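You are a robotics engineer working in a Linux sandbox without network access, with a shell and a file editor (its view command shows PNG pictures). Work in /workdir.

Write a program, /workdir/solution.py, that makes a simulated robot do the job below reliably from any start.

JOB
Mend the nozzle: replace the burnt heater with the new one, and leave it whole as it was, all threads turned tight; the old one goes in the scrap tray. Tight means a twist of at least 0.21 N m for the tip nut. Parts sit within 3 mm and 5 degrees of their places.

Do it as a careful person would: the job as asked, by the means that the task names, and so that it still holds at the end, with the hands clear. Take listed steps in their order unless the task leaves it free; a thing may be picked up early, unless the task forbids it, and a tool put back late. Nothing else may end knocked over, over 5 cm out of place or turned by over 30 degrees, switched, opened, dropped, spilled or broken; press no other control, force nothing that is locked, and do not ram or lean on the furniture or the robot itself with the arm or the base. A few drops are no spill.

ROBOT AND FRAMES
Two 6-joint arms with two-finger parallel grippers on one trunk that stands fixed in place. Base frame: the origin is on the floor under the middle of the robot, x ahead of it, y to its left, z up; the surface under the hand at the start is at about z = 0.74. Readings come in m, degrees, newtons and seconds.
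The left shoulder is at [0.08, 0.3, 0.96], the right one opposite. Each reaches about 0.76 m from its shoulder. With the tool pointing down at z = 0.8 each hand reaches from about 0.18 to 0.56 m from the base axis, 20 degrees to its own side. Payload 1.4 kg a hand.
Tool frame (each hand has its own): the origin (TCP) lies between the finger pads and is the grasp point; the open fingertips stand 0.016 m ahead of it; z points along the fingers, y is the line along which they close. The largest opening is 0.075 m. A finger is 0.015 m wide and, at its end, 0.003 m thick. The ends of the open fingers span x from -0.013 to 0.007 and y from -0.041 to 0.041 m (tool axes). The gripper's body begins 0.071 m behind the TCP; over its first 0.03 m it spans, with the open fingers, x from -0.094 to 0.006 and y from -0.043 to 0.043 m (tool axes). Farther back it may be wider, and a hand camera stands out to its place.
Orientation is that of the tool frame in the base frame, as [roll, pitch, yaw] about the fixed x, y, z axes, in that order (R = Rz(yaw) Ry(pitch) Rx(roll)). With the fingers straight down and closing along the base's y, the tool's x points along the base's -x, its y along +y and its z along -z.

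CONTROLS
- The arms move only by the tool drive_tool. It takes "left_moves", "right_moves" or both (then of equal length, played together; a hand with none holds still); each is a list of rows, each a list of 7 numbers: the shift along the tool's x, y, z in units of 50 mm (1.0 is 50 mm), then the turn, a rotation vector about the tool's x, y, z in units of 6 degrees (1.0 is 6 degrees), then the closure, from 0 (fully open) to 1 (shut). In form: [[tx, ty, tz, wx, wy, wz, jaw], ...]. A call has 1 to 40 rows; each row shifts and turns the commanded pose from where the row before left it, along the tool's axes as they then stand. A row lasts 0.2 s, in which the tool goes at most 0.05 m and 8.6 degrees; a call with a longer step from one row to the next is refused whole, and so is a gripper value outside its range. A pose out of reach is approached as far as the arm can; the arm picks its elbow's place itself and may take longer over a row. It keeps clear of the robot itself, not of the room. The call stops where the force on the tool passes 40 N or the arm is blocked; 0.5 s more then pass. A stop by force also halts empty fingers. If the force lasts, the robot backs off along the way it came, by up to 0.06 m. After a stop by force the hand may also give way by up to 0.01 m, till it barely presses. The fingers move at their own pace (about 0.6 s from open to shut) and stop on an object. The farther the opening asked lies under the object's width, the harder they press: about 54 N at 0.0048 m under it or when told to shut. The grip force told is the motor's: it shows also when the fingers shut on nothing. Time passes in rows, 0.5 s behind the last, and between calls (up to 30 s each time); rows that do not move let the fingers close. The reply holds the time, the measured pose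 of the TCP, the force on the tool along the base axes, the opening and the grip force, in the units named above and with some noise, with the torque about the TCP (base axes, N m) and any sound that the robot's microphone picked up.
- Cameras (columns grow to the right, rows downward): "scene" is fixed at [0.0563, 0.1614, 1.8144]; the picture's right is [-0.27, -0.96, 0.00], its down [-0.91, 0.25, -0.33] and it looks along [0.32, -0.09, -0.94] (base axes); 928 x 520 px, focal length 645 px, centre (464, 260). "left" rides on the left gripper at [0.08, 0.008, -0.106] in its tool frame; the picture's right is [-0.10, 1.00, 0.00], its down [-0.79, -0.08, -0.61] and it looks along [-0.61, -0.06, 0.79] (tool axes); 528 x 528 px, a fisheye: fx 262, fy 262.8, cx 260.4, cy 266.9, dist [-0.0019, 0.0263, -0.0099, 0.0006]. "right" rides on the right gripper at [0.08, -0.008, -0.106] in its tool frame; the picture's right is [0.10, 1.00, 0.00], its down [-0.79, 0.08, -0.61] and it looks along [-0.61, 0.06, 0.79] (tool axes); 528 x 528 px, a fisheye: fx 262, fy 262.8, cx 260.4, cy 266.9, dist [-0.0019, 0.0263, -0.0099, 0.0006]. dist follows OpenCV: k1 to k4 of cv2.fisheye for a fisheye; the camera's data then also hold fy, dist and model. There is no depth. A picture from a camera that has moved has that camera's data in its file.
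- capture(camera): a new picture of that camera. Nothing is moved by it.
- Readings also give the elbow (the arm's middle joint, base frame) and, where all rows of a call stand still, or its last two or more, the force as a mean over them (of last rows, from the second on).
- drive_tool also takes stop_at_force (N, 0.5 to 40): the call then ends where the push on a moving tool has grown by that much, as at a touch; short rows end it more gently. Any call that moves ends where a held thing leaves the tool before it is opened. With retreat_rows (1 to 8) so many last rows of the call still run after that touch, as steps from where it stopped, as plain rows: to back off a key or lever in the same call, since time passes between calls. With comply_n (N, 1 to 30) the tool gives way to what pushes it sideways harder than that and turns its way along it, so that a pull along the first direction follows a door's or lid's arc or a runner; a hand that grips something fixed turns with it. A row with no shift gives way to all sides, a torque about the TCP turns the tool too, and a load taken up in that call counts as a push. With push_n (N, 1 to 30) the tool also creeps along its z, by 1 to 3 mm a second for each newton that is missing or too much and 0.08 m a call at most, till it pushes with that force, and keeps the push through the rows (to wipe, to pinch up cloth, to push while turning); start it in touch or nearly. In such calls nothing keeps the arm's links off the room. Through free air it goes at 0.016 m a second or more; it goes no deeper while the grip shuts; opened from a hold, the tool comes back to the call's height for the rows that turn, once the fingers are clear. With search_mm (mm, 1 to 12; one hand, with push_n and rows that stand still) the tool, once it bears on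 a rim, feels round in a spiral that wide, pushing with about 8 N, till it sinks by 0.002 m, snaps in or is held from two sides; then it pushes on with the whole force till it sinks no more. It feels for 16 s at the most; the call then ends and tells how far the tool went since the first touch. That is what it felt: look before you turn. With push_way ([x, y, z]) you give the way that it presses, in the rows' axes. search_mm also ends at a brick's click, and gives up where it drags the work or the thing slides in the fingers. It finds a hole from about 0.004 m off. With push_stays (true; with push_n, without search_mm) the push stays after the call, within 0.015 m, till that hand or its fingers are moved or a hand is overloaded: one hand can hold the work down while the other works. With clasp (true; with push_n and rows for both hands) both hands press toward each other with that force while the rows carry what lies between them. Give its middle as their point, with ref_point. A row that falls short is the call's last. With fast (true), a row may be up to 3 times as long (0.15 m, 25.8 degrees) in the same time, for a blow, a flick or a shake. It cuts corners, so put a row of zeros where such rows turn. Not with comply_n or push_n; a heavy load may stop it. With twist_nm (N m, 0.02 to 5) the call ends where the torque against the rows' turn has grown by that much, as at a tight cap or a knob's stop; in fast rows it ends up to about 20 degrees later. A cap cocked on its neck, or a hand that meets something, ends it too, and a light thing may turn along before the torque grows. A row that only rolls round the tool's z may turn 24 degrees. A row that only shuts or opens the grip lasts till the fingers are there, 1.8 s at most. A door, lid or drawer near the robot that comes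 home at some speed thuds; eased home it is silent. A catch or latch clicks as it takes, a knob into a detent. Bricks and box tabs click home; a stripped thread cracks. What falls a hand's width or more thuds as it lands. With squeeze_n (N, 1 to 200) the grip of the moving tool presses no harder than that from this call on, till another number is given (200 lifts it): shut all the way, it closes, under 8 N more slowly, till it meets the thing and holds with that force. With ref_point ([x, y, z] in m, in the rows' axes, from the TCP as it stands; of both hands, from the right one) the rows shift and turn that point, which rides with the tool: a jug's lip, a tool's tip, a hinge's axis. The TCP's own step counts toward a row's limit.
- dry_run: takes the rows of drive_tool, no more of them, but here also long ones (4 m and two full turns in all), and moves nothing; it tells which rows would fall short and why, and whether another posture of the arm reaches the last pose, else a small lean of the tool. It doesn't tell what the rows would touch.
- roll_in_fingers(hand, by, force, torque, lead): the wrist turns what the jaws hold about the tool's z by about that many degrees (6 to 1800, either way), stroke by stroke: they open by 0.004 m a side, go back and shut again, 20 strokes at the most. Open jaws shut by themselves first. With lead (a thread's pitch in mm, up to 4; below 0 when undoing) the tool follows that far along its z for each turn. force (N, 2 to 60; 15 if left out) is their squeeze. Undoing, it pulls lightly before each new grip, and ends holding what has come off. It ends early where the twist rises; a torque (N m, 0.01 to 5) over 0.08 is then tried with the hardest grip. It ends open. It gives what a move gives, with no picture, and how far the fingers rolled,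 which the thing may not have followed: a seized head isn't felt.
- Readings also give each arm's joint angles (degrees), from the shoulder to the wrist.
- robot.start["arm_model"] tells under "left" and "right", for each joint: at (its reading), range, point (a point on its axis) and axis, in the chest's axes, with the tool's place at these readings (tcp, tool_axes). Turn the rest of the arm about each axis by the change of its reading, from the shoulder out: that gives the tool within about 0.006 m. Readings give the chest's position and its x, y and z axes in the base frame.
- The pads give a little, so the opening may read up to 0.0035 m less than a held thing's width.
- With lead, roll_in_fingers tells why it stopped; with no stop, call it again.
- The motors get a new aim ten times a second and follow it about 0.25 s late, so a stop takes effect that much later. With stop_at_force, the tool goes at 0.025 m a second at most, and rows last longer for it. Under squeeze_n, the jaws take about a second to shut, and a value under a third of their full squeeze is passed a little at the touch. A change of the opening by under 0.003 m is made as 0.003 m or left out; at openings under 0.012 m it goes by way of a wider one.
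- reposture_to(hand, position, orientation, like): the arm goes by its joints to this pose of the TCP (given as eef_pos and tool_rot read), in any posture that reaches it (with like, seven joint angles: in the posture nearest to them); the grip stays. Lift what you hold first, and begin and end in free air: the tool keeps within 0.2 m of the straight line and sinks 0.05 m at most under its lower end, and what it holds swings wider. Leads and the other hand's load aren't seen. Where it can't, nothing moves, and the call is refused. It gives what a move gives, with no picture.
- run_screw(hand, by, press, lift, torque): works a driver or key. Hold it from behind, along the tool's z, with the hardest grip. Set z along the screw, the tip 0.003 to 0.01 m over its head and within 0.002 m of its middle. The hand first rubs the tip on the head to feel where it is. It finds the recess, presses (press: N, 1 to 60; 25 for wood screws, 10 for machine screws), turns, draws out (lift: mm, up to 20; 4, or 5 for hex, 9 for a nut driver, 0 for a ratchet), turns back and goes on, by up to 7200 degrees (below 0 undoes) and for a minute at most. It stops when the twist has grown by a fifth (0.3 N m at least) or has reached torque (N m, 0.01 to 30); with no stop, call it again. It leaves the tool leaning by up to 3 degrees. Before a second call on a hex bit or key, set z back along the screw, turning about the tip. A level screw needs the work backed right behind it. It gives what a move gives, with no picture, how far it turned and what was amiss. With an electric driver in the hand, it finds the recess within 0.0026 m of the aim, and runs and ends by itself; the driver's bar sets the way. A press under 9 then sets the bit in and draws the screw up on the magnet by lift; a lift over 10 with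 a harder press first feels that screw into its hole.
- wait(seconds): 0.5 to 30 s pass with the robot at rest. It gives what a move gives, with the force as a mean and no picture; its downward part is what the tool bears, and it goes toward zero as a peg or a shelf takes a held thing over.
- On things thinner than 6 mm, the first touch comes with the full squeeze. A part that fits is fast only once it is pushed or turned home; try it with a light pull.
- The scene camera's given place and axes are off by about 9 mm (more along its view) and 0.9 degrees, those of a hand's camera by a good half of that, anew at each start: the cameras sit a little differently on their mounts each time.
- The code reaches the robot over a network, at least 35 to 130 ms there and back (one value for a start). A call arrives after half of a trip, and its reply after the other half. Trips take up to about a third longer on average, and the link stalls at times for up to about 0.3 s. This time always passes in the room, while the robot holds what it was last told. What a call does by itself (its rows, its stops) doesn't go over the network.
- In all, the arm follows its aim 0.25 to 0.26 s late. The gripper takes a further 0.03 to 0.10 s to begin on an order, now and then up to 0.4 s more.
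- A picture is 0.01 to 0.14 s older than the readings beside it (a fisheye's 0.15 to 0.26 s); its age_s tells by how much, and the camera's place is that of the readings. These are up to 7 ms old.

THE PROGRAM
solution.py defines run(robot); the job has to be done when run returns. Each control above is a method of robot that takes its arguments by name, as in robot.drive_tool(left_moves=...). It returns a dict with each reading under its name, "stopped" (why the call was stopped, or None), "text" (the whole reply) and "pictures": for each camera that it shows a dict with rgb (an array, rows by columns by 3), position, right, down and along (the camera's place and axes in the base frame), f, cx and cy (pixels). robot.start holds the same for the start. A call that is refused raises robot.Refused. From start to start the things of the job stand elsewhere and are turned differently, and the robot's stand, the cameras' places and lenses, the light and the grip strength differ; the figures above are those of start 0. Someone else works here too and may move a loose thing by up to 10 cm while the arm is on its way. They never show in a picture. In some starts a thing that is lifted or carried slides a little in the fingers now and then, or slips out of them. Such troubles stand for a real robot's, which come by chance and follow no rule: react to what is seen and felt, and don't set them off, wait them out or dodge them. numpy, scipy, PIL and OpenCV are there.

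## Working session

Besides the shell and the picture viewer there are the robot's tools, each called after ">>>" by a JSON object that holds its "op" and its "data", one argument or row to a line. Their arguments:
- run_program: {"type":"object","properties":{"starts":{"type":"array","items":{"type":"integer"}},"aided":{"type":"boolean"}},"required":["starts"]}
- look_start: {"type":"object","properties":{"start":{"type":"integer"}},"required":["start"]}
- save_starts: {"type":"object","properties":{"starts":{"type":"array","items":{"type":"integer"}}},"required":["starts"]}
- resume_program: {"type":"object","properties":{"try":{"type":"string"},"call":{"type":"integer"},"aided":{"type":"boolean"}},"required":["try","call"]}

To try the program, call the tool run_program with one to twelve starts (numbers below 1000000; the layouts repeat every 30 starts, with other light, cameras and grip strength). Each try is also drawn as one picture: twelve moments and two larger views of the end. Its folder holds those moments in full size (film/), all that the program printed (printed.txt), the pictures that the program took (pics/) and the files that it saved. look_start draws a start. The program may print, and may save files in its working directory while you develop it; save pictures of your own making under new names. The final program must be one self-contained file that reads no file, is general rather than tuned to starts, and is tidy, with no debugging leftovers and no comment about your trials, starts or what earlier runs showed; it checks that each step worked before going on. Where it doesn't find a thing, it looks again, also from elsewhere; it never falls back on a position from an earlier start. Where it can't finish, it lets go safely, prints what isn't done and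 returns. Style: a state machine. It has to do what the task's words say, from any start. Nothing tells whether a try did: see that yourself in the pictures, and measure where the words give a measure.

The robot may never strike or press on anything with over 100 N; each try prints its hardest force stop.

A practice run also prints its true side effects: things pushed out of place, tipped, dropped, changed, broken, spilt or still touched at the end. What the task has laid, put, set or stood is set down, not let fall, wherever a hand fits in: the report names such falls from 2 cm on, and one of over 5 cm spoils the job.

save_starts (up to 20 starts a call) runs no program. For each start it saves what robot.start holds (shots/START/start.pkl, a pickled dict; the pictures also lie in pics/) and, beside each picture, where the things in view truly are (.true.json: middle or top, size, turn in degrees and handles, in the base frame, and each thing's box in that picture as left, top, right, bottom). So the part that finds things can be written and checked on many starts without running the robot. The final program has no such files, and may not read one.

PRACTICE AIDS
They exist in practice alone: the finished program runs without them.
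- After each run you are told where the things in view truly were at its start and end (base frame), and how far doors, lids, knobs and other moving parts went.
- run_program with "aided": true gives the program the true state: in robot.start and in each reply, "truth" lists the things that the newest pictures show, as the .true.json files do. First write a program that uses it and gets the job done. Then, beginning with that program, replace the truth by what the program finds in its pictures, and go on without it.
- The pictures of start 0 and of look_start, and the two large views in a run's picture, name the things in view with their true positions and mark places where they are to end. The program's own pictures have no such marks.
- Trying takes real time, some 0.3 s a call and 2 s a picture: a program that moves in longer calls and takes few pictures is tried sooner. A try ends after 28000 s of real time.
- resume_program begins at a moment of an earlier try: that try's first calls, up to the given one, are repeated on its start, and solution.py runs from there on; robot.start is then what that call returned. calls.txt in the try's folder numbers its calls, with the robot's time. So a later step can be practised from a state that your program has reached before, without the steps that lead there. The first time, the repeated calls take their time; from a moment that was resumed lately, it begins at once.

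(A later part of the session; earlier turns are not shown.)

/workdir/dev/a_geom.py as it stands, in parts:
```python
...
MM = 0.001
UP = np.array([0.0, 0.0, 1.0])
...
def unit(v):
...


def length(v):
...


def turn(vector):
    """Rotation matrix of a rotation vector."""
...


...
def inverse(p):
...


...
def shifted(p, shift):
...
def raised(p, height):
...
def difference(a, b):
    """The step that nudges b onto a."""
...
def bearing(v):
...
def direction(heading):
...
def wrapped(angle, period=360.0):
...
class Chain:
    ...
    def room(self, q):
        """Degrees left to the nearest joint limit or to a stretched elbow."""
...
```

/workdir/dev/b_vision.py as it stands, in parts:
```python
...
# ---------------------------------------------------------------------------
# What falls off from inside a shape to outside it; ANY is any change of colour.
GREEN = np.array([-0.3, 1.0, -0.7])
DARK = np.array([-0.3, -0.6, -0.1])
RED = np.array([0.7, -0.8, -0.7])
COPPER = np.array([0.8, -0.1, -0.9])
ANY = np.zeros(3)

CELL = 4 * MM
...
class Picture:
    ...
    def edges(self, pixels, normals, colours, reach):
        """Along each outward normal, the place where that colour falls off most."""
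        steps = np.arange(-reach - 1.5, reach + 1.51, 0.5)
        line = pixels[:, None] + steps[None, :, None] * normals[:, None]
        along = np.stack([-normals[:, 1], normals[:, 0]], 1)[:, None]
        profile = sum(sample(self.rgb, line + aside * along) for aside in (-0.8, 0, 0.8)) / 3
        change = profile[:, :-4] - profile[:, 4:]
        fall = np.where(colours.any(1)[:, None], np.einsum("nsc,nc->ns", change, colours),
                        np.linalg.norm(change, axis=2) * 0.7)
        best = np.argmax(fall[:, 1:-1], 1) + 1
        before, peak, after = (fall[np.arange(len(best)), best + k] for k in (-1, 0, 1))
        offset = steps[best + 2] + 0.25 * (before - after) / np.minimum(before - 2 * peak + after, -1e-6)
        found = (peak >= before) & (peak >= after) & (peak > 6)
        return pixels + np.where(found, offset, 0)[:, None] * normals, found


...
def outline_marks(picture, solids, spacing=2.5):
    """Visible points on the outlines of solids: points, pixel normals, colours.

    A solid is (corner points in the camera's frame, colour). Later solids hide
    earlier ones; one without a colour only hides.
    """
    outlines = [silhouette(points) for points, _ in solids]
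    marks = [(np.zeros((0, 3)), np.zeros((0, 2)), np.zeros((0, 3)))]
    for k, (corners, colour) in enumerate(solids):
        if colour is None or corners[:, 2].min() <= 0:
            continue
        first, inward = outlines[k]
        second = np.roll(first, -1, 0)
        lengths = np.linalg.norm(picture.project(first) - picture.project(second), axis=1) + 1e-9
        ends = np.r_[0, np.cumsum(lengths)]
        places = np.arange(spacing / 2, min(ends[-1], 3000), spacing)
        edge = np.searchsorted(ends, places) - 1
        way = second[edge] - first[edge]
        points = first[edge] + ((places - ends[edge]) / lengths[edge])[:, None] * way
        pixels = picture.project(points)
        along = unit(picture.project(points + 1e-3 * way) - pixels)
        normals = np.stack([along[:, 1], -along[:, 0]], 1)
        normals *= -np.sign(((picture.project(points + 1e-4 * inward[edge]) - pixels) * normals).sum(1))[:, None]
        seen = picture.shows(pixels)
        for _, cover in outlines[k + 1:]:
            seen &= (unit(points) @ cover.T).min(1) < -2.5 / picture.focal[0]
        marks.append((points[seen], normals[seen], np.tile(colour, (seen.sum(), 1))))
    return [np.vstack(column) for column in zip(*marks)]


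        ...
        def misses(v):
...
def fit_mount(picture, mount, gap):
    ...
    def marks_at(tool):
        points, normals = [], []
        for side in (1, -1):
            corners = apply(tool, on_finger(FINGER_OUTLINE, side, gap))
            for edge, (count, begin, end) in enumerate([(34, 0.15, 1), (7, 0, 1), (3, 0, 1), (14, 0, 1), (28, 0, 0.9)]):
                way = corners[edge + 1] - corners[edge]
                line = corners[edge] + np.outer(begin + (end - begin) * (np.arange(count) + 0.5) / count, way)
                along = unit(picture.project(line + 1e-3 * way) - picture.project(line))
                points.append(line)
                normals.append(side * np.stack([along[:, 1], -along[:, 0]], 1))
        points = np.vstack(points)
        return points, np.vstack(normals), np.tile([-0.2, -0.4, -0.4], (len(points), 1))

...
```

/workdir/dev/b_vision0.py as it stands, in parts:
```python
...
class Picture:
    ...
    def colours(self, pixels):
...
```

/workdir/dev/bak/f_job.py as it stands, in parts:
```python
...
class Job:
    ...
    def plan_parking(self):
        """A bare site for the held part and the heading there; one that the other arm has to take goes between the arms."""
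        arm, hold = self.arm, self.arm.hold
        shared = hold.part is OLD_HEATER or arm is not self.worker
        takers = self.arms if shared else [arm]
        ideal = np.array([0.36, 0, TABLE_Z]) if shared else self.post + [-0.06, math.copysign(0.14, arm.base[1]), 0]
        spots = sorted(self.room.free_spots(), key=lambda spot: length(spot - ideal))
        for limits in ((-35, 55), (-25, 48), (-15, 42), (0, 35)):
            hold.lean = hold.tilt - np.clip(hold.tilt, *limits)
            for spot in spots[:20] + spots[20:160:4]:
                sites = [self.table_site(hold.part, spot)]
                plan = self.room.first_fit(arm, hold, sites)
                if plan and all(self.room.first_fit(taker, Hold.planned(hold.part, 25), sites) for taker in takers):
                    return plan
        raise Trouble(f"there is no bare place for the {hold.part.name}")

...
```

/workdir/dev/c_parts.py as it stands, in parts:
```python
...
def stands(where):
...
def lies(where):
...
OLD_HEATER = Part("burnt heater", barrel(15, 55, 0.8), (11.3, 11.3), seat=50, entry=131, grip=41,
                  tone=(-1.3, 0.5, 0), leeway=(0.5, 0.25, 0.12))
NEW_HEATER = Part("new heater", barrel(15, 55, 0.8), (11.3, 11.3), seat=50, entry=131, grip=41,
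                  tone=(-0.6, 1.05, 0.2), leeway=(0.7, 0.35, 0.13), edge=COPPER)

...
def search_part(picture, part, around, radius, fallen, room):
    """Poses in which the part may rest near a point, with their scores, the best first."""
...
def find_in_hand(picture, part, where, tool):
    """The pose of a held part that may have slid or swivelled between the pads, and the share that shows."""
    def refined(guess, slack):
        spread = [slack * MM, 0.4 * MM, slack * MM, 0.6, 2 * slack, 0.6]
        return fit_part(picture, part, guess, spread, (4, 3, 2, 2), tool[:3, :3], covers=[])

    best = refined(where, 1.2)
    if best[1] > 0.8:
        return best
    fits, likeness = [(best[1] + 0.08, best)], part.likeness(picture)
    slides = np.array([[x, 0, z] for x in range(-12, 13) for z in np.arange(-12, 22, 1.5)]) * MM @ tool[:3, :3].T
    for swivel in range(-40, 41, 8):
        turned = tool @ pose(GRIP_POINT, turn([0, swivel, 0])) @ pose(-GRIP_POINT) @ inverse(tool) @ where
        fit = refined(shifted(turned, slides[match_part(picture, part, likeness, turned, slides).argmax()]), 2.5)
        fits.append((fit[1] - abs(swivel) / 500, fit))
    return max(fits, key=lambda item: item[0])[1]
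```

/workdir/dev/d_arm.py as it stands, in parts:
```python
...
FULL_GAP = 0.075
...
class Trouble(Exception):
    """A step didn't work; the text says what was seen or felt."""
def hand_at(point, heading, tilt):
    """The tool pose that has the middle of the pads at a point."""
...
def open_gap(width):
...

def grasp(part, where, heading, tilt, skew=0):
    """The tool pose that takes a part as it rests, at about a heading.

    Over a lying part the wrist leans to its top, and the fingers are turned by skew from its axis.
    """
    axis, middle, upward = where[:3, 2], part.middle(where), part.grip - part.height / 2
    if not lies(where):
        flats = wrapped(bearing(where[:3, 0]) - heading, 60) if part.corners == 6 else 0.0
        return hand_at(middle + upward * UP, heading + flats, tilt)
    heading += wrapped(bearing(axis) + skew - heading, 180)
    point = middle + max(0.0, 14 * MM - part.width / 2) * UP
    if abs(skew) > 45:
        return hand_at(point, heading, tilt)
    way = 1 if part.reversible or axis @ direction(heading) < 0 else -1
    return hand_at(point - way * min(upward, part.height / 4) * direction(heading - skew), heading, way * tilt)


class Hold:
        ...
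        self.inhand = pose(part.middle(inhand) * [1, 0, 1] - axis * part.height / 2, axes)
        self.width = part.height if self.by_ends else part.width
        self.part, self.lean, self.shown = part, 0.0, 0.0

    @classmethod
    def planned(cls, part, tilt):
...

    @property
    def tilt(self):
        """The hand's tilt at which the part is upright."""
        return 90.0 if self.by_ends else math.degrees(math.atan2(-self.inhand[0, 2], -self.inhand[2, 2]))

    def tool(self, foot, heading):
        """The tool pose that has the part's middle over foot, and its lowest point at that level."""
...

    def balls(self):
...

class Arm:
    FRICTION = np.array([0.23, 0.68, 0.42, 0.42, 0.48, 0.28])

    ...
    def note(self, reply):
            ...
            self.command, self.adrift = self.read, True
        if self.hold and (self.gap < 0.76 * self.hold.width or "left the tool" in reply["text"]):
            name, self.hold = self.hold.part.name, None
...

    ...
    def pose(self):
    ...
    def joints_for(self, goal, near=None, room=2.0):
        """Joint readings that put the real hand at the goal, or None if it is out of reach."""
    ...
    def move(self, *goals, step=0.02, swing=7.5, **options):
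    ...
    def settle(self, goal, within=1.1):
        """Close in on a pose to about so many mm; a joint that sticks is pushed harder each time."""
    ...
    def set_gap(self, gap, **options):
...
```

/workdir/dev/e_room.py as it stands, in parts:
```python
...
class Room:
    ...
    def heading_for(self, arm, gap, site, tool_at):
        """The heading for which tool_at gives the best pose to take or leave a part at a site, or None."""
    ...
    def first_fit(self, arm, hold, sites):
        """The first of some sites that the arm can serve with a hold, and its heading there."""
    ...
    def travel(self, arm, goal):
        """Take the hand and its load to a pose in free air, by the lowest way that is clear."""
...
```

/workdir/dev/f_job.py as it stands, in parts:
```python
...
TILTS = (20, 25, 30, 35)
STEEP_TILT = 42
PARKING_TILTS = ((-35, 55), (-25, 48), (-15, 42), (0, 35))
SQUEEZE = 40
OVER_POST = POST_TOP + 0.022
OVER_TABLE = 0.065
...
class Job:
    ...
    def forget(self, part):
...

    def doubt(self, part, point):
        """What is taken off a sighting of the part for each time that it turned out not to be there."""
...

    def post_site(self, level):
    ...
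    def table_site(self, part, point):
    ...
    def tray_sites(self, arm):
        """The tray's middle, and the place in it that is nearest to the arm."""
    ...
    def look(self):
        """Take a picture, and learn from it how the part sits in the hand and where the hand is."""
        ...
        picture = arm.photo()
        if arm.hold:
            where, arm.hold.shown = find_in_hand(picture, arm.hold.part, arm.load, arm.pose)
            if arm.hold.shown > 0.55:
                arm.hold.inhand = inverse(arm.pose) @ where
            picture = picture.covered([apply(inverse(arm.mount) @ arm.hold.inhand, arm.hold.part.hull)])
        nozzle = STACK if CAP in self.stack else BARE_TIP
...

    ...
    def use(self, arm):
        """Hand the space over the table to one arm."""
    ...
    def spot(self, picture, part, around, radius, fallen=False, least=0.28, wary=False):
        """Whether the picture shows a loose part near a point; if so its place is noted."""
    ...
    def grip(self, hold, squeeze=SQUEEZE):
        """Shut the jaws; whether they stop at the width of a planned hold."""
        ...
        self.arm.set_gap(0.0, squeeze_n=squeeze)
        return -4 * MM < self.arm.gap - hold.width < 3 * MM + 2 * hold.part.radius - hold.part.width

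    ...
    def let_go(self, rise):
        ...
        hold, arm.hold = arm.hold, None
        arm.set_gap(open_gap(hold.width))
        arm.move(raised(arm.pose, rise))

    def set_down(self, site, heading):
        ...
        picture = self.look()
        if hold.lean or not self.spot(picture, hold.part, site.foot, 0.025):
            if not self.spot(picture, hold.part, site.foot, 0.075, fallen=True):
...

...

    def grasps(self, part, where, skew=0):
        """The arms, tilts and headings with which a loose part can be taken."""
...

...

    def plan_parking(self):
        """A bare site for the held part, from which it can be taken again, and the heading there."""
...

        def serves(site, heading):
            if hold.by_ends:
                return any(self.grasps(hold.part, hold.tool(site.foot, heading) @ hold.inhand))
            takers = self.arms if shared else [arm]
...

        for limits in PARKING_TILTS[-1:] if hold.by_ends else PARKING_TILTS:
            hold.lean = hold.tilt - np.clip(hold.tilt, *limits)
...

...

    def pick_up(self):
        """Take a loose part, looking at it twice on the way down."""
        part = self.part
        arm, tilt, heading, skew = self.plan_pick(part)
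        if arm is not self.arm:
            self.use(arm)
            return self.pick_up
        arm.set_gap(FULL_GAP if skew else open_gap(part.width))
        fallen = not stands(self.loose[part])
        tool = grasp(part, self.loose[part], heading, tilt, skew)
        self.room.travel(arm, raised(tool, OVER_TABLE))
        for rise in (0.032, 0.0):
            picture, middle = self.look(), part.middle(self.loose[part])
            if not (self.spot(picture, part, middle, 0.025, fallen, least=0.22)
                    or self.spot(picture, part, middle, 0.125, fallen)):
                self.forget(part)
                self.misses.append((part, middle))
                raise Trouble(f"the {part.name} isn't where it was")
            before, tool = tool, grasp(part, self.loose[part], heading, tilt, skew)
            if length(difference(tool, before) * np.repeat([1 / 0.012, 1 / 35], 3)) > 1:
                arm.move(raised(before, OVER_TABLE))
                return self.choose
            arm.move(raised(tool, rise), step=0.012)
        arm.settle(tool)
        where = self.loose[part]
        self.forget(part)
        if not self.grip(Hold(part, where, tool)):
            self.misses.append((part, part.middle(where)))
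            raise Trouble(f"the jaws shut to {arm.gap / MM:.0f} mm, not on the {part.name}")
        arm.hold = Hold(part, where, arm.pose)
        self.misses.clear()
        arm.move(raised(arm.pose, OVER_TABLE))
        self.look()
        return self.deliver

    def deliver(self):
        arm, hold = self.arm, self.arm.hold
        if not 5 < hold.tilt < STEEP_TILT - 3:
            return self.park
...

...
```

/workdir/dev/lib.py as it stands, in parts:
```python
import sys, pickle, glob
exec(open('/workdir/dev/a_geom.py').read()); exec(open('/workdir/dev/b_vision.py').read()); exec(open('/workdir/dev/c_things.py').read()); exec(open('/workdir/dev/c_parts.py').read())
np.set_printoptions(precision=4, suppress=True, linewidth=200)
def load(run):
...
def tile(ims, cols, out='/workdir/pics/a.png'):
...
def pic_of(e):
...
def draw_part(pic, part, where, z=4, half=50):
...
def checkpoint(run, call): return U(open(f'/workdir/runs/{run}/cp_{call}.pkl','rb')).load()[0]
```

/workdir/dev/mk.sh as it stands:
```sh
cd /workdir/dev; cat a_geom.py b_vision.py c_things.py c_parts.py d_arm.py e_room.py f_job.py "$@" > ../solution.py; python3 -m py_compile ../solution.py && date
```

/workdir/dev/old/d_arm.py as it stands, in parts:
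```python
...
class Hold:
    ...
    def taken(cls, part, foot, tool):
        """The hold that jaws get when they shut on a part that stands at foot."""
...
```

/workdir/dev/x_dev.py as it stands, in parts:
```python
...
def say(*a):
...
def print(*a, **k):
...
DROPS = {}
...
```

View /workdir/runs/031_start23/film.png

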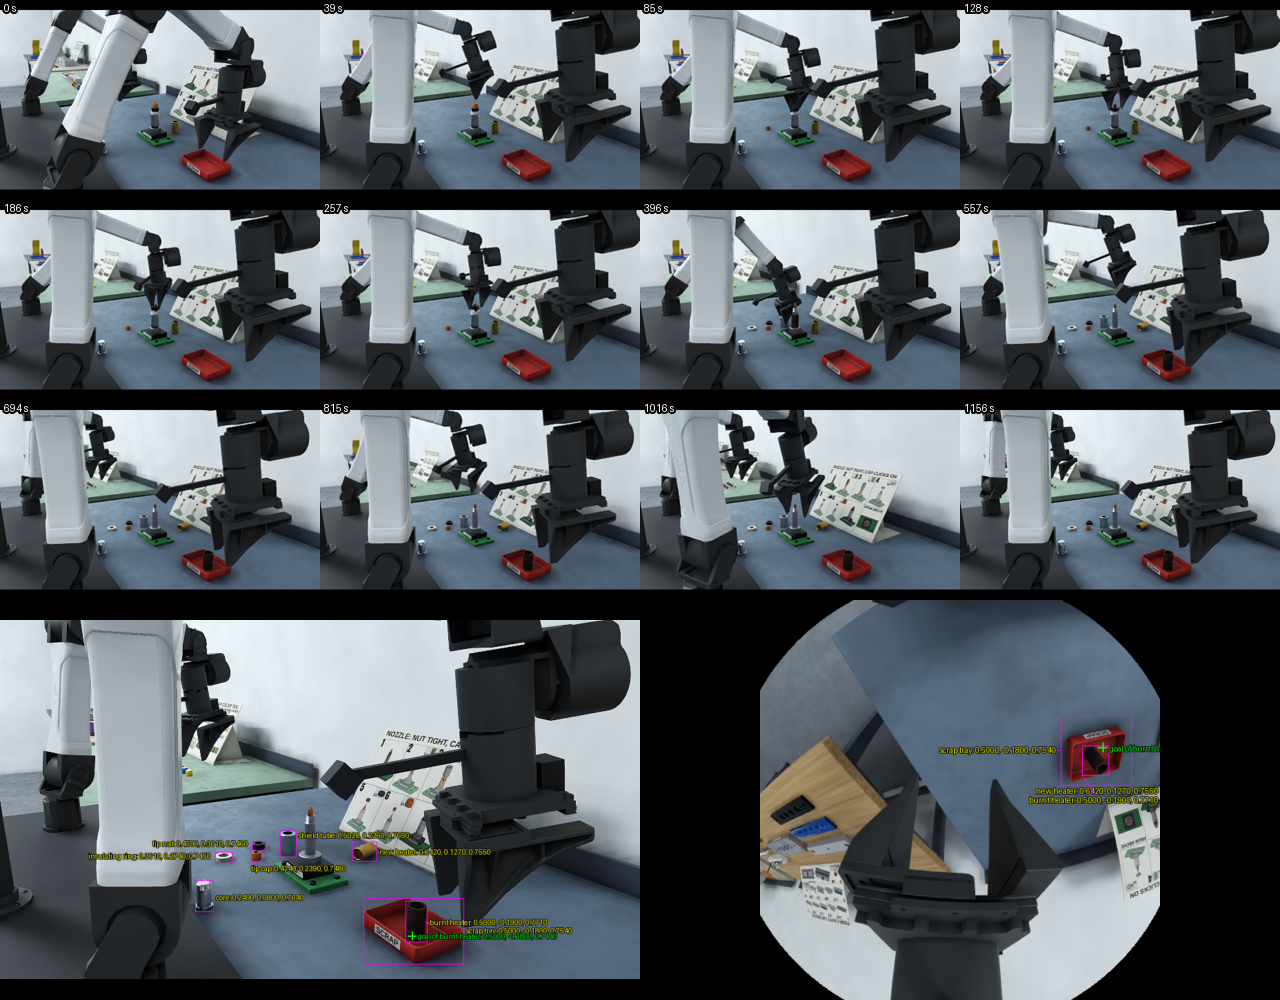

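```bash
cd /workdir/dev && python3 - <<'EOF'
def sub(f, a, b, n=1):
    s = open(f).read(); assert s.count(a) == n, (f, a, s.count(a)); open(f, 'w').write(s.replace(a, b))
def between(f, a, b, new):
    s = open(f).read(); i = s.index(a); j = s.index(b, i); open(f, 'w').write(s[:i] + new + s[j:])
between('d_arm.py', 'def grasp(', '    def tool(self, foot', '''def grasp(part, where, heading, tilt, askew=False):
    """The tool pose that takes a part as it rests, at about a heading.

    A lying part is taken along its axis with the wrist leaning to its top, or else askew at its middle.
    """
    axis, middle, upward = where[:3, 2], part.middle(where), part.grip - part.height / 2
    if not lies(where):
        flats = wrapped(bearing(where[:3, 0]) - heading, 60) if part.corners == 6 else 0.0
        return hand_at(middle + upward * UP, heading + flats, tilt)
    point = middle + max(0.0, 14 * MM - part.width / 2) * UP
    if askew:
        return hand_at(point, heading, tilt)
    heading += wrapped(bearing(axis) - heading, 180)
    way = 1 if part.reversible or axis @ direction(heading) < 0 else -1
    return hand_at(point - way * min(upward, part.height / 4) * direction(heading), heading, way * tilt)


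class Hold:
    """A part that is square between the jaws.

    inhand is its pose in the tool's frame, widths the least and most gap that it can make,
    lean the angle by which the hand stays short of setting it upright, shown the share of it that was last seen.
    """

    askew = False

    def __init__(self, part, where, tool):
        inhand = inverse(tool) @ where
        axis = unit(inhand[:3, 2] * [1, 0, 1])
        axis = -axis if part.reversible and axis[2] > 0 else axis
        axes = np.array([np.cross([0, 1, 0], axis), [0, 1, 0], axis]).T
        self.inhand = pose(part.middle(inhand) * [1, 0, 1] - axis * part.height / 2, axes)
        self.widths = (part.width, 2 * part.radius)
        self.part, self.lean, self.shown = part, 0.0, 0.0

    @classmethod
    def planned(cls, part, tilt):
        return cls(part, pose(), hand_at(part.grip * UP, 0, tilt))

    @property
    def tilt(self):
        """The hand's tilt at which the part is upright."""
        return math.degrees(math.atan2(-self.inhand[0, 2], -self.inhand[2, 2]))

''')
sub('d_arm.py', '''class Arm:
''', '''class AskewHold(Hold):
    """A lying part that is gripped any way round; it can only be laid down again as it was taken."""

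    askew = True
    tilt = 0.0

    def __init__(self, part, where, tool):
        super().__init__(part, where, tool)
        self.inhand = inverse(tool) @ where
        self.widths = (min(part.width, part.height), math.hypot(2 * part.radius, part.height))
        self.tilt = math.degrees(math.atan2(-tool[2, 0], -tool[2, 2]))


class Arm:
''')
sub('d_arm.py', 'self.gap < 0.76 * self.hold.width or', 'self.gap < 0.76 * self.hold.widths[0] or')
sub('e_room.py', 'open_gap(hold.width)', 'hold.opening')
sub('d_arm.py', '''    def tool(self, foot, heading):''', '''    @property
    def opening(self):
        return open_gap(self.widths[1] if self.askew else self.widths[0])

    def tool(self, foot, heading):''')
f = 'f_job.py'
sub(f, 'open_gap(hold.width)', 'hold.opening')
sub(f, '-4 * MM < self.arm.gap - hold.width < 3 * MM + 2 * hold.part.radius - hold.part.width', 'hold.widths[0] - 4 * MM < self.arm.gap < hold.widths[1] + 3 * MM')
sub(f, 'if hold.lean or not self.spot(', 'if hold.lean or hold.askew or not self.spot(')
sub(f, '        if not 5 < hold.tilt < STEEP_TILT - 3:', '        if hold.askew or not 5 < hold.tilt < STEEP_TILT - 3:')
between(f, '    def grasps(self', '    def plan_parking(self)', '''    def grasps(self, part, where, askew=False):
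        """The arms, tilts and headings with which a loose part can be taken."""
        site = self.table_site(part, part.middle(where))
        gap = FULL_GAP if askew else open_gap(part.width)
        for tilt in (*TILTS, STEEP_TILT) if stands(where) or askew else (STEEP_TILT, 35, 25, 15, 0, -15):
            for arm in self.arms:
                heading = self.room.heading_for(arm, gap, site, partial(grasp, part, where, tilt=tilt, askew=askew))
                if heading is not None:
                    yield arm, tilt, heading, askew

    def plan_pick(self, part):
        """The best of the grasps for a loose part: first those that also serve its next place."""
        where = self.loose[part]

        def rank(plan):
            arm, tilt, heading, askew = plan
            goals = self.tray_sites(arm) if part is OLD_HEATER else [self.post_site(part.seat)] * (arm is self.worker)
            direct = stands(where) and tilt in TILTS and self.room.first_fit(arm, Hold.planned(part, tilt), goals)
            easy = arm.joints_for(raised(grasp(part, where, heading, tilt, askew), OVER_TABLE), room=4)
            return not direct, arm is not self.worker, easy is None

        plans = list(self.grasps(part, where)) or list(self.grasps(part, where, askew=lies(where)))
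        if not plans:
            self.give_up_sighting(part, f"no hand can get at the {part.name}")
        return min(plans, key=rank)

''')
sub(f, '            if hold.by_ends:\n', '            if hold.askew:\n')
sub(f, 'for limits in PARKING_TILTS[-1:] if hold.by_ends else PARKING_TILTS:', 'for limits in ((-35, 55), (-25, 48), (-15, 42), (0, 35)):')
sub(f, 'PARKING_TILTS = ((-35, 55), (-25, 48), (-15, 42), (0, 35))\n', '')
sub(f, '''    def doubt(self''', '''    def give_up_sighting(self, part, reason):
        """The part isn't to be had where it was seen: it has to be looked for anew."""
        self.misses.append((part, part.middle(self.loose[part])))
        self.forget(part)
        raise Trouble(reason)

    def doubt(self''')
between(f, '    def pick_up(self):', '    def deliver(self):', '''    def pick_up(self):
        """Take a loose part, looking at it twice on the way down."""
        part = self.part
        arm, tilt, heading, askew = self.plan_pick(part)
        if arm is not self.arm:
            self.use(arm)
            return self.pick_up
        arm.set_gap(FULL_GAP if askew else open_gap(part.width))
        fallen = not stands(self.loose[part])
        tool = grasp(part, self.loose[part], heading, tilt, askew)
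        self.room.travel(arm, raised(tool, OVER_TABLE))
        for rise in (0.032, 0.0):
            picture, middle = self.look(), part.middle(self.loose[part])
            if not (self.spot(picture, part, middle, 0.025, fallen, least=0.22)
                    or self.spot(picture, part, middle, 0.125, fallen)):
                self.give_up_sighting(part, f"the {part.name} isn't where it was")
            before, tool = tool, grasp(part, self.loose[part], heading, tilt, askew)
            if length(difference(tool, before) * np.repeat([1 / 0.012, 1 / 35], 3)) > 1:
                arm.move(raised(before, OVER_TABLE))
                return self.choose
            arm.move(raised(tool, rise), step=0.012)
        arm.settle(tool)
        hold_at = partial(AskewHold if askew else Hold, part, self.loose[part])
        if not self.grip(hold_at(tool)):
            self.give_up_sighting(part, f"the jaws shut to {arm.gap / MM:.0f} mm, not on the {part.name}")
        arm.hold = hold_at(arm.pose)
        self.forget(part)
        self.misses.clear()
        arm.move(raised(arm.pose, OVER_TABLE))
        self.look()
        return self.deliver

''')
EOF
python3 - <<'EOF'
exec(open('/workdir/dev/lib.py').read())
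for t in (25, -15, 42):
    print(AskewHold(NEW_HEATER, pose(rotation=turn([0,90,0])), hand_at([0,0,0], 30, t)).tilt)
EOF
cat > x_t.py <<'EOF'
RESUME=('031_start23',337)
STOP_AT = lambda job, name: name in ('put_on',)
EOF
sh mk.sh x_dev.py x_t.py; cat > show.sh <<'EOF'
grep -v "n=[0-9]* .*gap=....\s*$\|'fast'\|twist_nm" /workdir/runs/$1/dev.txt | grep -v "spot.*False\|look#.*\]$" | sed 's/ cpu=.*//; s/trim=\[[^]]*\]//; s/lag=\[[^]]*\]//; s/   */ /g' | cut -c1-${2:-190}
EOF
```

```text
25.0
-14.999999999999998
42.0
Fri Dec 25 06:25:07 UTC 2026
```

>>> {"op": "resume_program", "data": {
  "try": "031_start23",
  "call": 337,
  "aided": true
}}

```text
start 23: the program ran to its end; ended at 627 s after 71 calls; force stops 0; side effects: hn heater is still touched; picture: runs/032_start23/film.png
truly, at the start (base frame, m): new heater middle [0.58, 0.097, 0.768], turned 163.0 degrees; shield tube middle [0.48, 0.1, 0.823], turned -90.0 degrees; insulating ring middle [0.48, 0.1, 0.853], turned -90.0 degrees; tip nut middle [0.48, 0.1, 0.865], turned -90.0 degrees; tip cap middle [0.48, 0.1, 0.881], turned -90.0 degrees; burnt heater middle [0.48, 0.1, 0.817], turned -90.0 degrees; scrap top [0.5, -0.18, 0.744], turned -90.0 degrees; scrap tray middle [0.5, -0.18, 0.754], turned -90.0 degrees; core middle [0.249, 0.08, 0.764], turned -78.0 degrees; leaflet middle [0.804, 0.111, 0.873], turned -89.0 degrees
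truly, at the end (base frame, m): new heater middle [0.355, 0.187, 0.828], turned -38.0 degrees; shield tube middle [0.502, 0.236, 0.765], turned -73.0 degrees; insulating ring middle [0.361, 0.274, 0.745], turned -70.0 degrees; tip nut middle [0.459, 0.301, 0.746], turned -32.0 degrees; tip cap middle [0.424, 0.239, 0.748], turned -74.0 degrees; burnt heater middle [0.5, -0.19, 0.771], turned -147.0 degrees; scrap top [0.5, -0.18, 0.744], turned -90.0 degrees; core middle [0.249, 0.08, 0.764], turned -78.0 degrees; scrap tray middle [0.5, -0.18, 0.754], turned -90.0 degrees
end put_on clock 626.5 calls 408
```

```bash
cd /workdir/dev && sh show.sh 032_start23 | head -60
```

```text
[ 337 0.0] == pick_up part=new heater arm=left stack=0
[ 341 533.4] spot new heater r=0.025 -> True [613.2 118.5 752.6] axis=[ 0.94 0.34 -0.01] err=[ 0.7 -0. -2.6] truetilt=90 scores=[(0.48, 0), (0.48, 0), (0.12, 0), (0.06, 0)]
[ 344 536.6] spot new heater r=0.025 -> True [612.3 118.9 752.9] axis=[ 0.94 0.34 -0.01] err=[-0.2 0.4 -2.5] truetilt=90 scores=[(0.46, 0), (0.42, 0), (0.09, 0), (0.08, 0)]
[ 348 542.5] l n=0 grip=[160.2 26.5 11.1] hd=-16.4 F=[0. 0. 0.] Mz=0.01 gap=28.8 {'squeeze_n': 40}
[ 351 545.5] look#2 sighted=False held share=0.10 foot_in_tool=[ 16.6 -16.5 -6.7] axis=[-0.654 0.592 0.47 ] lean=92.3 foot=[127.9 18.4 63.9] err=[-2.2 0.2 -0.2] truetilt=92
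[ 351 545.5] == park part=new heater arm=left stack=0
[ 354 555.3] look#3 sighted=False held share=0.10 foot_in_tool=[ 16.6 -16.5 -6.7] axis=[-0.654 0.592 0.47 ] lean=92.4 foot=[-160.6 93.7 76.4] err=[-0.3 0.4 3.2] truetilt=93
[ 364 567.6] spot new heater r=0.075 -> True [379.1 171.8 753. ] axis=[-0.76 0.65 0.01] err=[ 1.7 -0.5 -0.9] truetilt=90 scores=[(0.52, 0), (0.17, 0), (0.1, 0), (0.08, 0)]
[ 364 567.6] == pick_up part=new heater arm=left stack=0
[ 368 573.3] spot new heater r=0.025 -> True [378.8 172.3 753.1] axis=[-0.76 0.65 -0. ] err=[ 1.4 0. -1. ] truetilt=90 scores=[(0.4, 0), (0.39, 0), (0.1, 0), (0.06, 0)]
[ 371 576.6] spot new heater r=0.025 -> True [379.9 176.5 753.3] axis=[-0.81 0.59 0. ] err=[ 1.2 2.6 -0.7] truetilt=90 scores=[(0.26, 0), (0.18, 0), (0.11, 0), (0.06, 0)]
[ 375 582.0] l n=0 grip=[-130.4 98.5 12.7] hd=-36.5 F=[-0. 0. 0.] Mz=-0.01 gap=28.8 {'squeeze_n': 40}
[ 378 584.8] look#7 sighted=False held share=0.74 foot_in_tool=[-22.5 -0. 46.5] axis=[ 0.552 0.002 -0.834] lean=74.2 foot=[-102.9 73.8 57.1] err=[ 1.8 -1.2 -7.4] truetilt=91
[ 378 584.8] == park part=new heater arm=left stack=0
[ 382 594.3] look#8 sighted=False held share=0.54 foot_in_tool=[-22.5 -0. 46.5] axis=[ 0.552 0.002 -0.834] lean=0.9 foot=[-124.3 88.5 59.5] err=[-0.8 3.9 -4. ] truetilt=165
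[ 393 607.4] spot new heater r=0.025 -> True [353.5 179.8 739.9] axis=[-0. 0. 1.] err=[-0.4 -2.4 0.4] truetilt=180 scores=[(0.8, 1)]
[ 393 607.4] == pick_up part=new heater arm=left stack=0
[ 397 614.5] spot new heater r=0.025 -> True [354.2 180.5 738.4] axis=[-0. 0.01 1. ] err=[ 0.3 -1.4 -1.1] truetilt=180 scores=[(0.56, 1)]
[ 400 617.4] spot new heater r=0.025 -> True [354.5 180.4 737.5] axis=[0. 0. 1.] err=[ 0.7 -1.7 -2. ] truetilt=180 scores=[(0.52, 1)]
[ 405 623.7] l n=0 grip=[-123.1 78.9 38.3] hd=-22.1 F=[ 0. 0. -1.] Mz=-0.01 gap=28.8 {'squeeze_n': 40}
[ 408 626.5] look#12 sighted=False held share=0.77 foot_in_tool=[13.1 0.1 44.6] axis=[-0.338 0. -0.941] lean=0.8 foot=[-128. 80.2 60.1] err=[ 0.8 -1.6 -0.4] truetilt=179
[ 408 626.5] == put_on part=new heater arm=left stack=0
```

```bash
cd /workdir/dev && cat > t15.py <<'EOF'
exec(open('/workdir/dev/lib.py').read())
L = load('032_start23'); job = checkpoint('032_start23', 364); part = NEW_HEATER
ims = []
for k in (5, 6):
    e = L[k]; pic = pic_of(e)
    r = search_part(pic, part, np.array([.358, .19, .755]), 0.025, True, job.room)
    print([(round(s, 2), part.middle(w), w[:3, 2]) for s, w in r[:3]])
    ims.append(draw_part(pic, part, r[0][1], 3, 55))
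for k in (7, 8):
    e = L[k]; pic = pic_of(e); pic.covers = []
    ims.append(draw_part(pic, part, e['tool'] @ e['hold'][1], 3, 55))
tile(ims, 4)
EOF
python3 t15.py
```

```text
[(np.float64(0.39), array([0.3579, 0.1903, 0.7531]), array([-0.7565,  0.654 , -0.0013])), (np.float64(0.3), array([0.3574, 0.1912, 0.7537]), array([-0.7658,  0.6429,  0.0134])), (np.float64(0.1), array([0.3619, 0.1978, 0.7518]), array([-0.9433,  0.3319, -0.0007]))]
[(np.float64(0.35), array([0.3574, 0.1918, 0.7531]), array([-0.7781,  0.6282, -0.0017])), (np.float64(0.17), array([0.3527, 0.1968, 0.755 ]), array([-0.7174,  0.6965,  0.0154])), (np.float64(0.11), array([0.3512, 0.1887, 0.7527]), array([-0.5689,  0.8224, -0.0014]))]
```

View /workdir/pics/a.png

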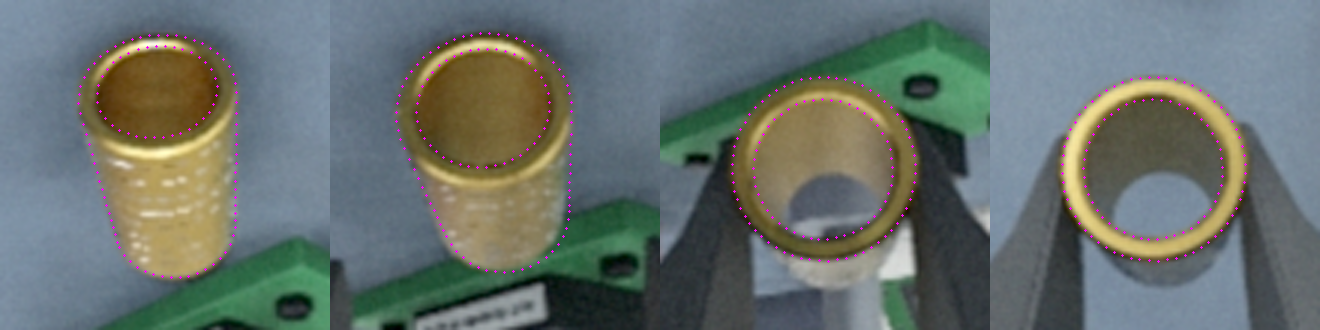

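```bash
cd /workdir/dev && python3 - <<'EOF'
def sub(f, a, b, n=1):
    s = open(f).read(); assert s.count(a) == n, (f, a, s.count(a)); open(f, 'w').write(s.replace(a, b))
f = 'b_vision.py'
sub(f, '''# What falls off from inside a shape to outside it; ANY is any change of colour.
GREEN = np.array([-0.3, 1.0, -0.7])
DARK = np.array([-0.3, -0.6, -0.1])
RED = np.array([0.7, -0.8, -0.7])
COPPER = np.array([0.8, -0.1, -0.9])
ANY = np.zeros(3)
''', '''# What marks a shape's edge: weights of the fall of red, green and blue on leaving it, and of any change at all.
GREEN = np.array([-0.3, 1.0, -0.7, 0.0])
DARK = np.array([-0.3, -0.6, -0.1, 0.0])
BLACK = np.array([-0.2, -0.4, -0.4, 0.0])
RED = np.array([0.7, -0.8, -0.7, 0.0])
COPPER = np.array([0.8, -0.1, -0.9, 0.0])
BRASS = np.array([0.8, -0.1, -0.9, 0.25])
ANY = np.array([0.0, 0.0, 0.0, 0.7])
''')
sub(f, '''        fall = np.where(colours.any(1)[:, None], np.einsum("nsc,nc->ns", change, colours),
                        np.linalg.norm(change, axis=2) * 0.7)
''', '''        fall = np.einsum("nsc,nc->ns", np.dstack([change, np.linalg.norm(change, axis=2)]), colours)
''')
sub(f, 'np.zeros((0, 2)), np.zeros((0, 3)))]', 'np.zeros((0, 2)), np.zeros((0, 4)))]')
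sub(f, 'np.tile([-0.2, -0.4, -0.4], (len(points), 1))', 'np.tile(BLACK, (len(points), 1))')
sub('c_parts.py', 'leeway=(0.7, 0.35, 0.13), edge=COPPER', 'leeway=(0.7, 0.35, 0.13), edge=BRASS')
EOF
cat > t17.py <<'EOF'
exec(open('/workdir/dev/lib.py').read())
part = NEW_HEATER
for run, ks in (('029_start21', (2, 3)), ('030_start21', (68, 69)), ('032_start23', (7, 8))):
    L = load(run)
    for k in ks:
        e = L[k]; pic = pic_of(e); t = e['truth']['new heater']['tilt']
        e0 = L[ks[0] - 1]
        prior = Hold(part, e0['loose']['new heater'], shifted(L[ks[0]]['tool'], -0.065 * UP + 0.003 * UP)).inhand
        s = f'{run} {k} true {t}'
        for edge in (ANY, COPPER, BRASS, [0.8, -0.1, -0.9, 0.45]):
            part.edge = np.array(edge)
            w, sh = find_in_hand(pic, part, e['tool'] @ prior, e['tool'])
            s += f' | {sh:.2f} {math.degrees(math.acos(w[2,2])):.0f}'
        print(s)
EOF
python3 t17.py;  python3 t16.py "new heater" "[[0.8,-0.1,-0.9,0],[0.8,-0.1,-0.9,0.25],[0.8,-0.1,-0.9,0.45]]"
```

```text
029_start21 2 true 91 | 0.51 90 | 0.58 85 | 0.63 89 | 0.61 74
029_start21 3 true 159 | 0.66 20 | 0.76 20 | 0.70 20 | 0.67 20
030_start21 68 true 92 | 0.52 88 | 0.42 100 | 0.48 99 | 0.54 98
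030_start21 69 true 167 | 0.83 13 | 0.83 13 | 0.86 13 | 0.85 13
032_start23 7 true 91 | 0.73 72 | 0.77 70 | 0.76 71 | 0.74 72
032_start23 8 true 165 | 0.53 14 | 0.66 14 | 0.60 14 | 0.57 14
hand [0.8, -0.1, -0.9, 0] 43 score pct [0.6  0.79 0.82] bias [ 0.1  0.  -0.7] p90 dev [1.1 1.  1.2]
hand [0.8, -0.1, -0.9, 0.25] 43 score pct [0.66 0.78 0.82] bias [ 0.   0.1 -0.7] p90 dev [1.1 1.  1.2]
hand [0.8, -0.1, -0.9, 0.45] 43 score pct [0.64 0.77 0.82] bias [ 0.   0.1 -0.7] p90 dev [1.1 1.  1.2]
table [0.8, -0.1, -0.9, 0] 159 score pct [0.   0.04 0.55] bias [ 0.2 -0.6 -1.9] p90 dev [5.4 2.8 2. ]
table [0.8, -0.1, -0.9, 0.25] 159 score pct [0.04 0.05 0.53] bias [ 0.2 -0.5 -1.9] p90 dev [5.  3.  2.2]
table [0.8, -0.1, -0.9, 0.45] 159 score pct [0.04 0.05 0.52] bias [ 0.2 -0.5 -1.9] p90 dev [5.1 3.2 2.4]
lying [0.8, -0.1, -0.9, 0] 37 score pct [0.4  0.42 0.53] bias [ 1.1 -0.5 -3.6] p90 dev [2.  1.7 2.7]
lying [0.8, -0.1, -0.9, 0.25] 37 score pct [0.19 0.36 0.49] bias [ 1.2 -0.4 -3.3] p90 dev [2.4 2.  2.7]
lying [0.8, -0.1, -0.9, 0.45] 37 score pct [0.25 0.34 0.45] bias [ 1.  -0.2 -3.2] p90 dev [3.  1.8 2.7]
post [0.8, -0.1, -0.9, 0] 15 score pct [0.35 0.36 0.39] bias [ 0.3 -0.1 -1.9] p90 dev [0.5 0.4 1.2]
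post [0.8, -0.1, -0.9, 0.25] 15 score pct [0.37 0.38 0.42] bias [ 0.3 -0.1 -1.9] p90 dev [0.5 0.4 1.2]
post [0.8, -0.1, -0.9, 0.45] 15 score pct [0.38 0.39 0.43] bias [ 0.2 -0.1 -1.9] p90 dev [0.4 0.4 1.5]
```

```bash
cd /workdir/dev && python3 - <<'EOF'
def sub(f, a, b, n=1):
    s = open(f).read(); assert s.count(a) == n, (f, a, s.count(a)); open(f, 'w').write(s.replace(a, b))
sub('b_vision.py', 'BRASS = np.array([0.8, -0.1, -0.9, 0.25])\n', '')
sub('c_parts.py', 'edge=BRASS', 'edge=COPPER')
sub('c_parts.py', '''    if best[1] > 0.8:
        return best
''', '''    end_on = abs(unit(part.middle(where) - picture.pose[:3, 3]) @ where[:3, 2]) > 0.9
    if best[1] > 0.8 or end_on:
        return best
''')
sub('f_job.py', '''        if arm.hold:
            where, arm.hold.shown = find_in_hand(picture, arm.hold.part, arm.load, arm.pose)
            if arm.hold.shown > 0.55:
                arm.hold.inhand = inverse(arm.pose) @ where
''', '''        if arm.hold:
            where, arm.hold.shown = find_in_hand(picture, arm.hold.part, arm.load, arm.pose)
            if arm.hold.shown > 0.55 and not arm.hold.askew:
                arm.hold.inhand = inverse(arm.pose) @ where
''')
EOF
cat > x_t.py <<'EOF'
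import random
def FIRST(job, name):
    rnd = random.Random(int(job.arms[0].read[0, 3] * 1e5))
    names = ['tip cap', 'tip nut', 'insulating ring', 'shield tube', 'burnt heater', 'new heater']
    for n in names:
        states = ['park', 'scrap'] if n == 'burnt heater' else ['put_on'] if n == 'new heater' else ['park', 'put_on']
        if rnd.random() < 0.7:
            st = rnd.choice(states); f = rnd.uniform(0.15, 0.95)
            if n == 'burnt heater': DROPS[('park', n)] = DROPS[('scrap', n)] = [f]
            else: DROPS[(st, n)] = [f]
    say('drops', DROPS)
    return job.survey
EOF
sh mk.sh x_dev.py x_t.py
```

```text
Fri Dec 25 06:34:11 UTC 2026
```

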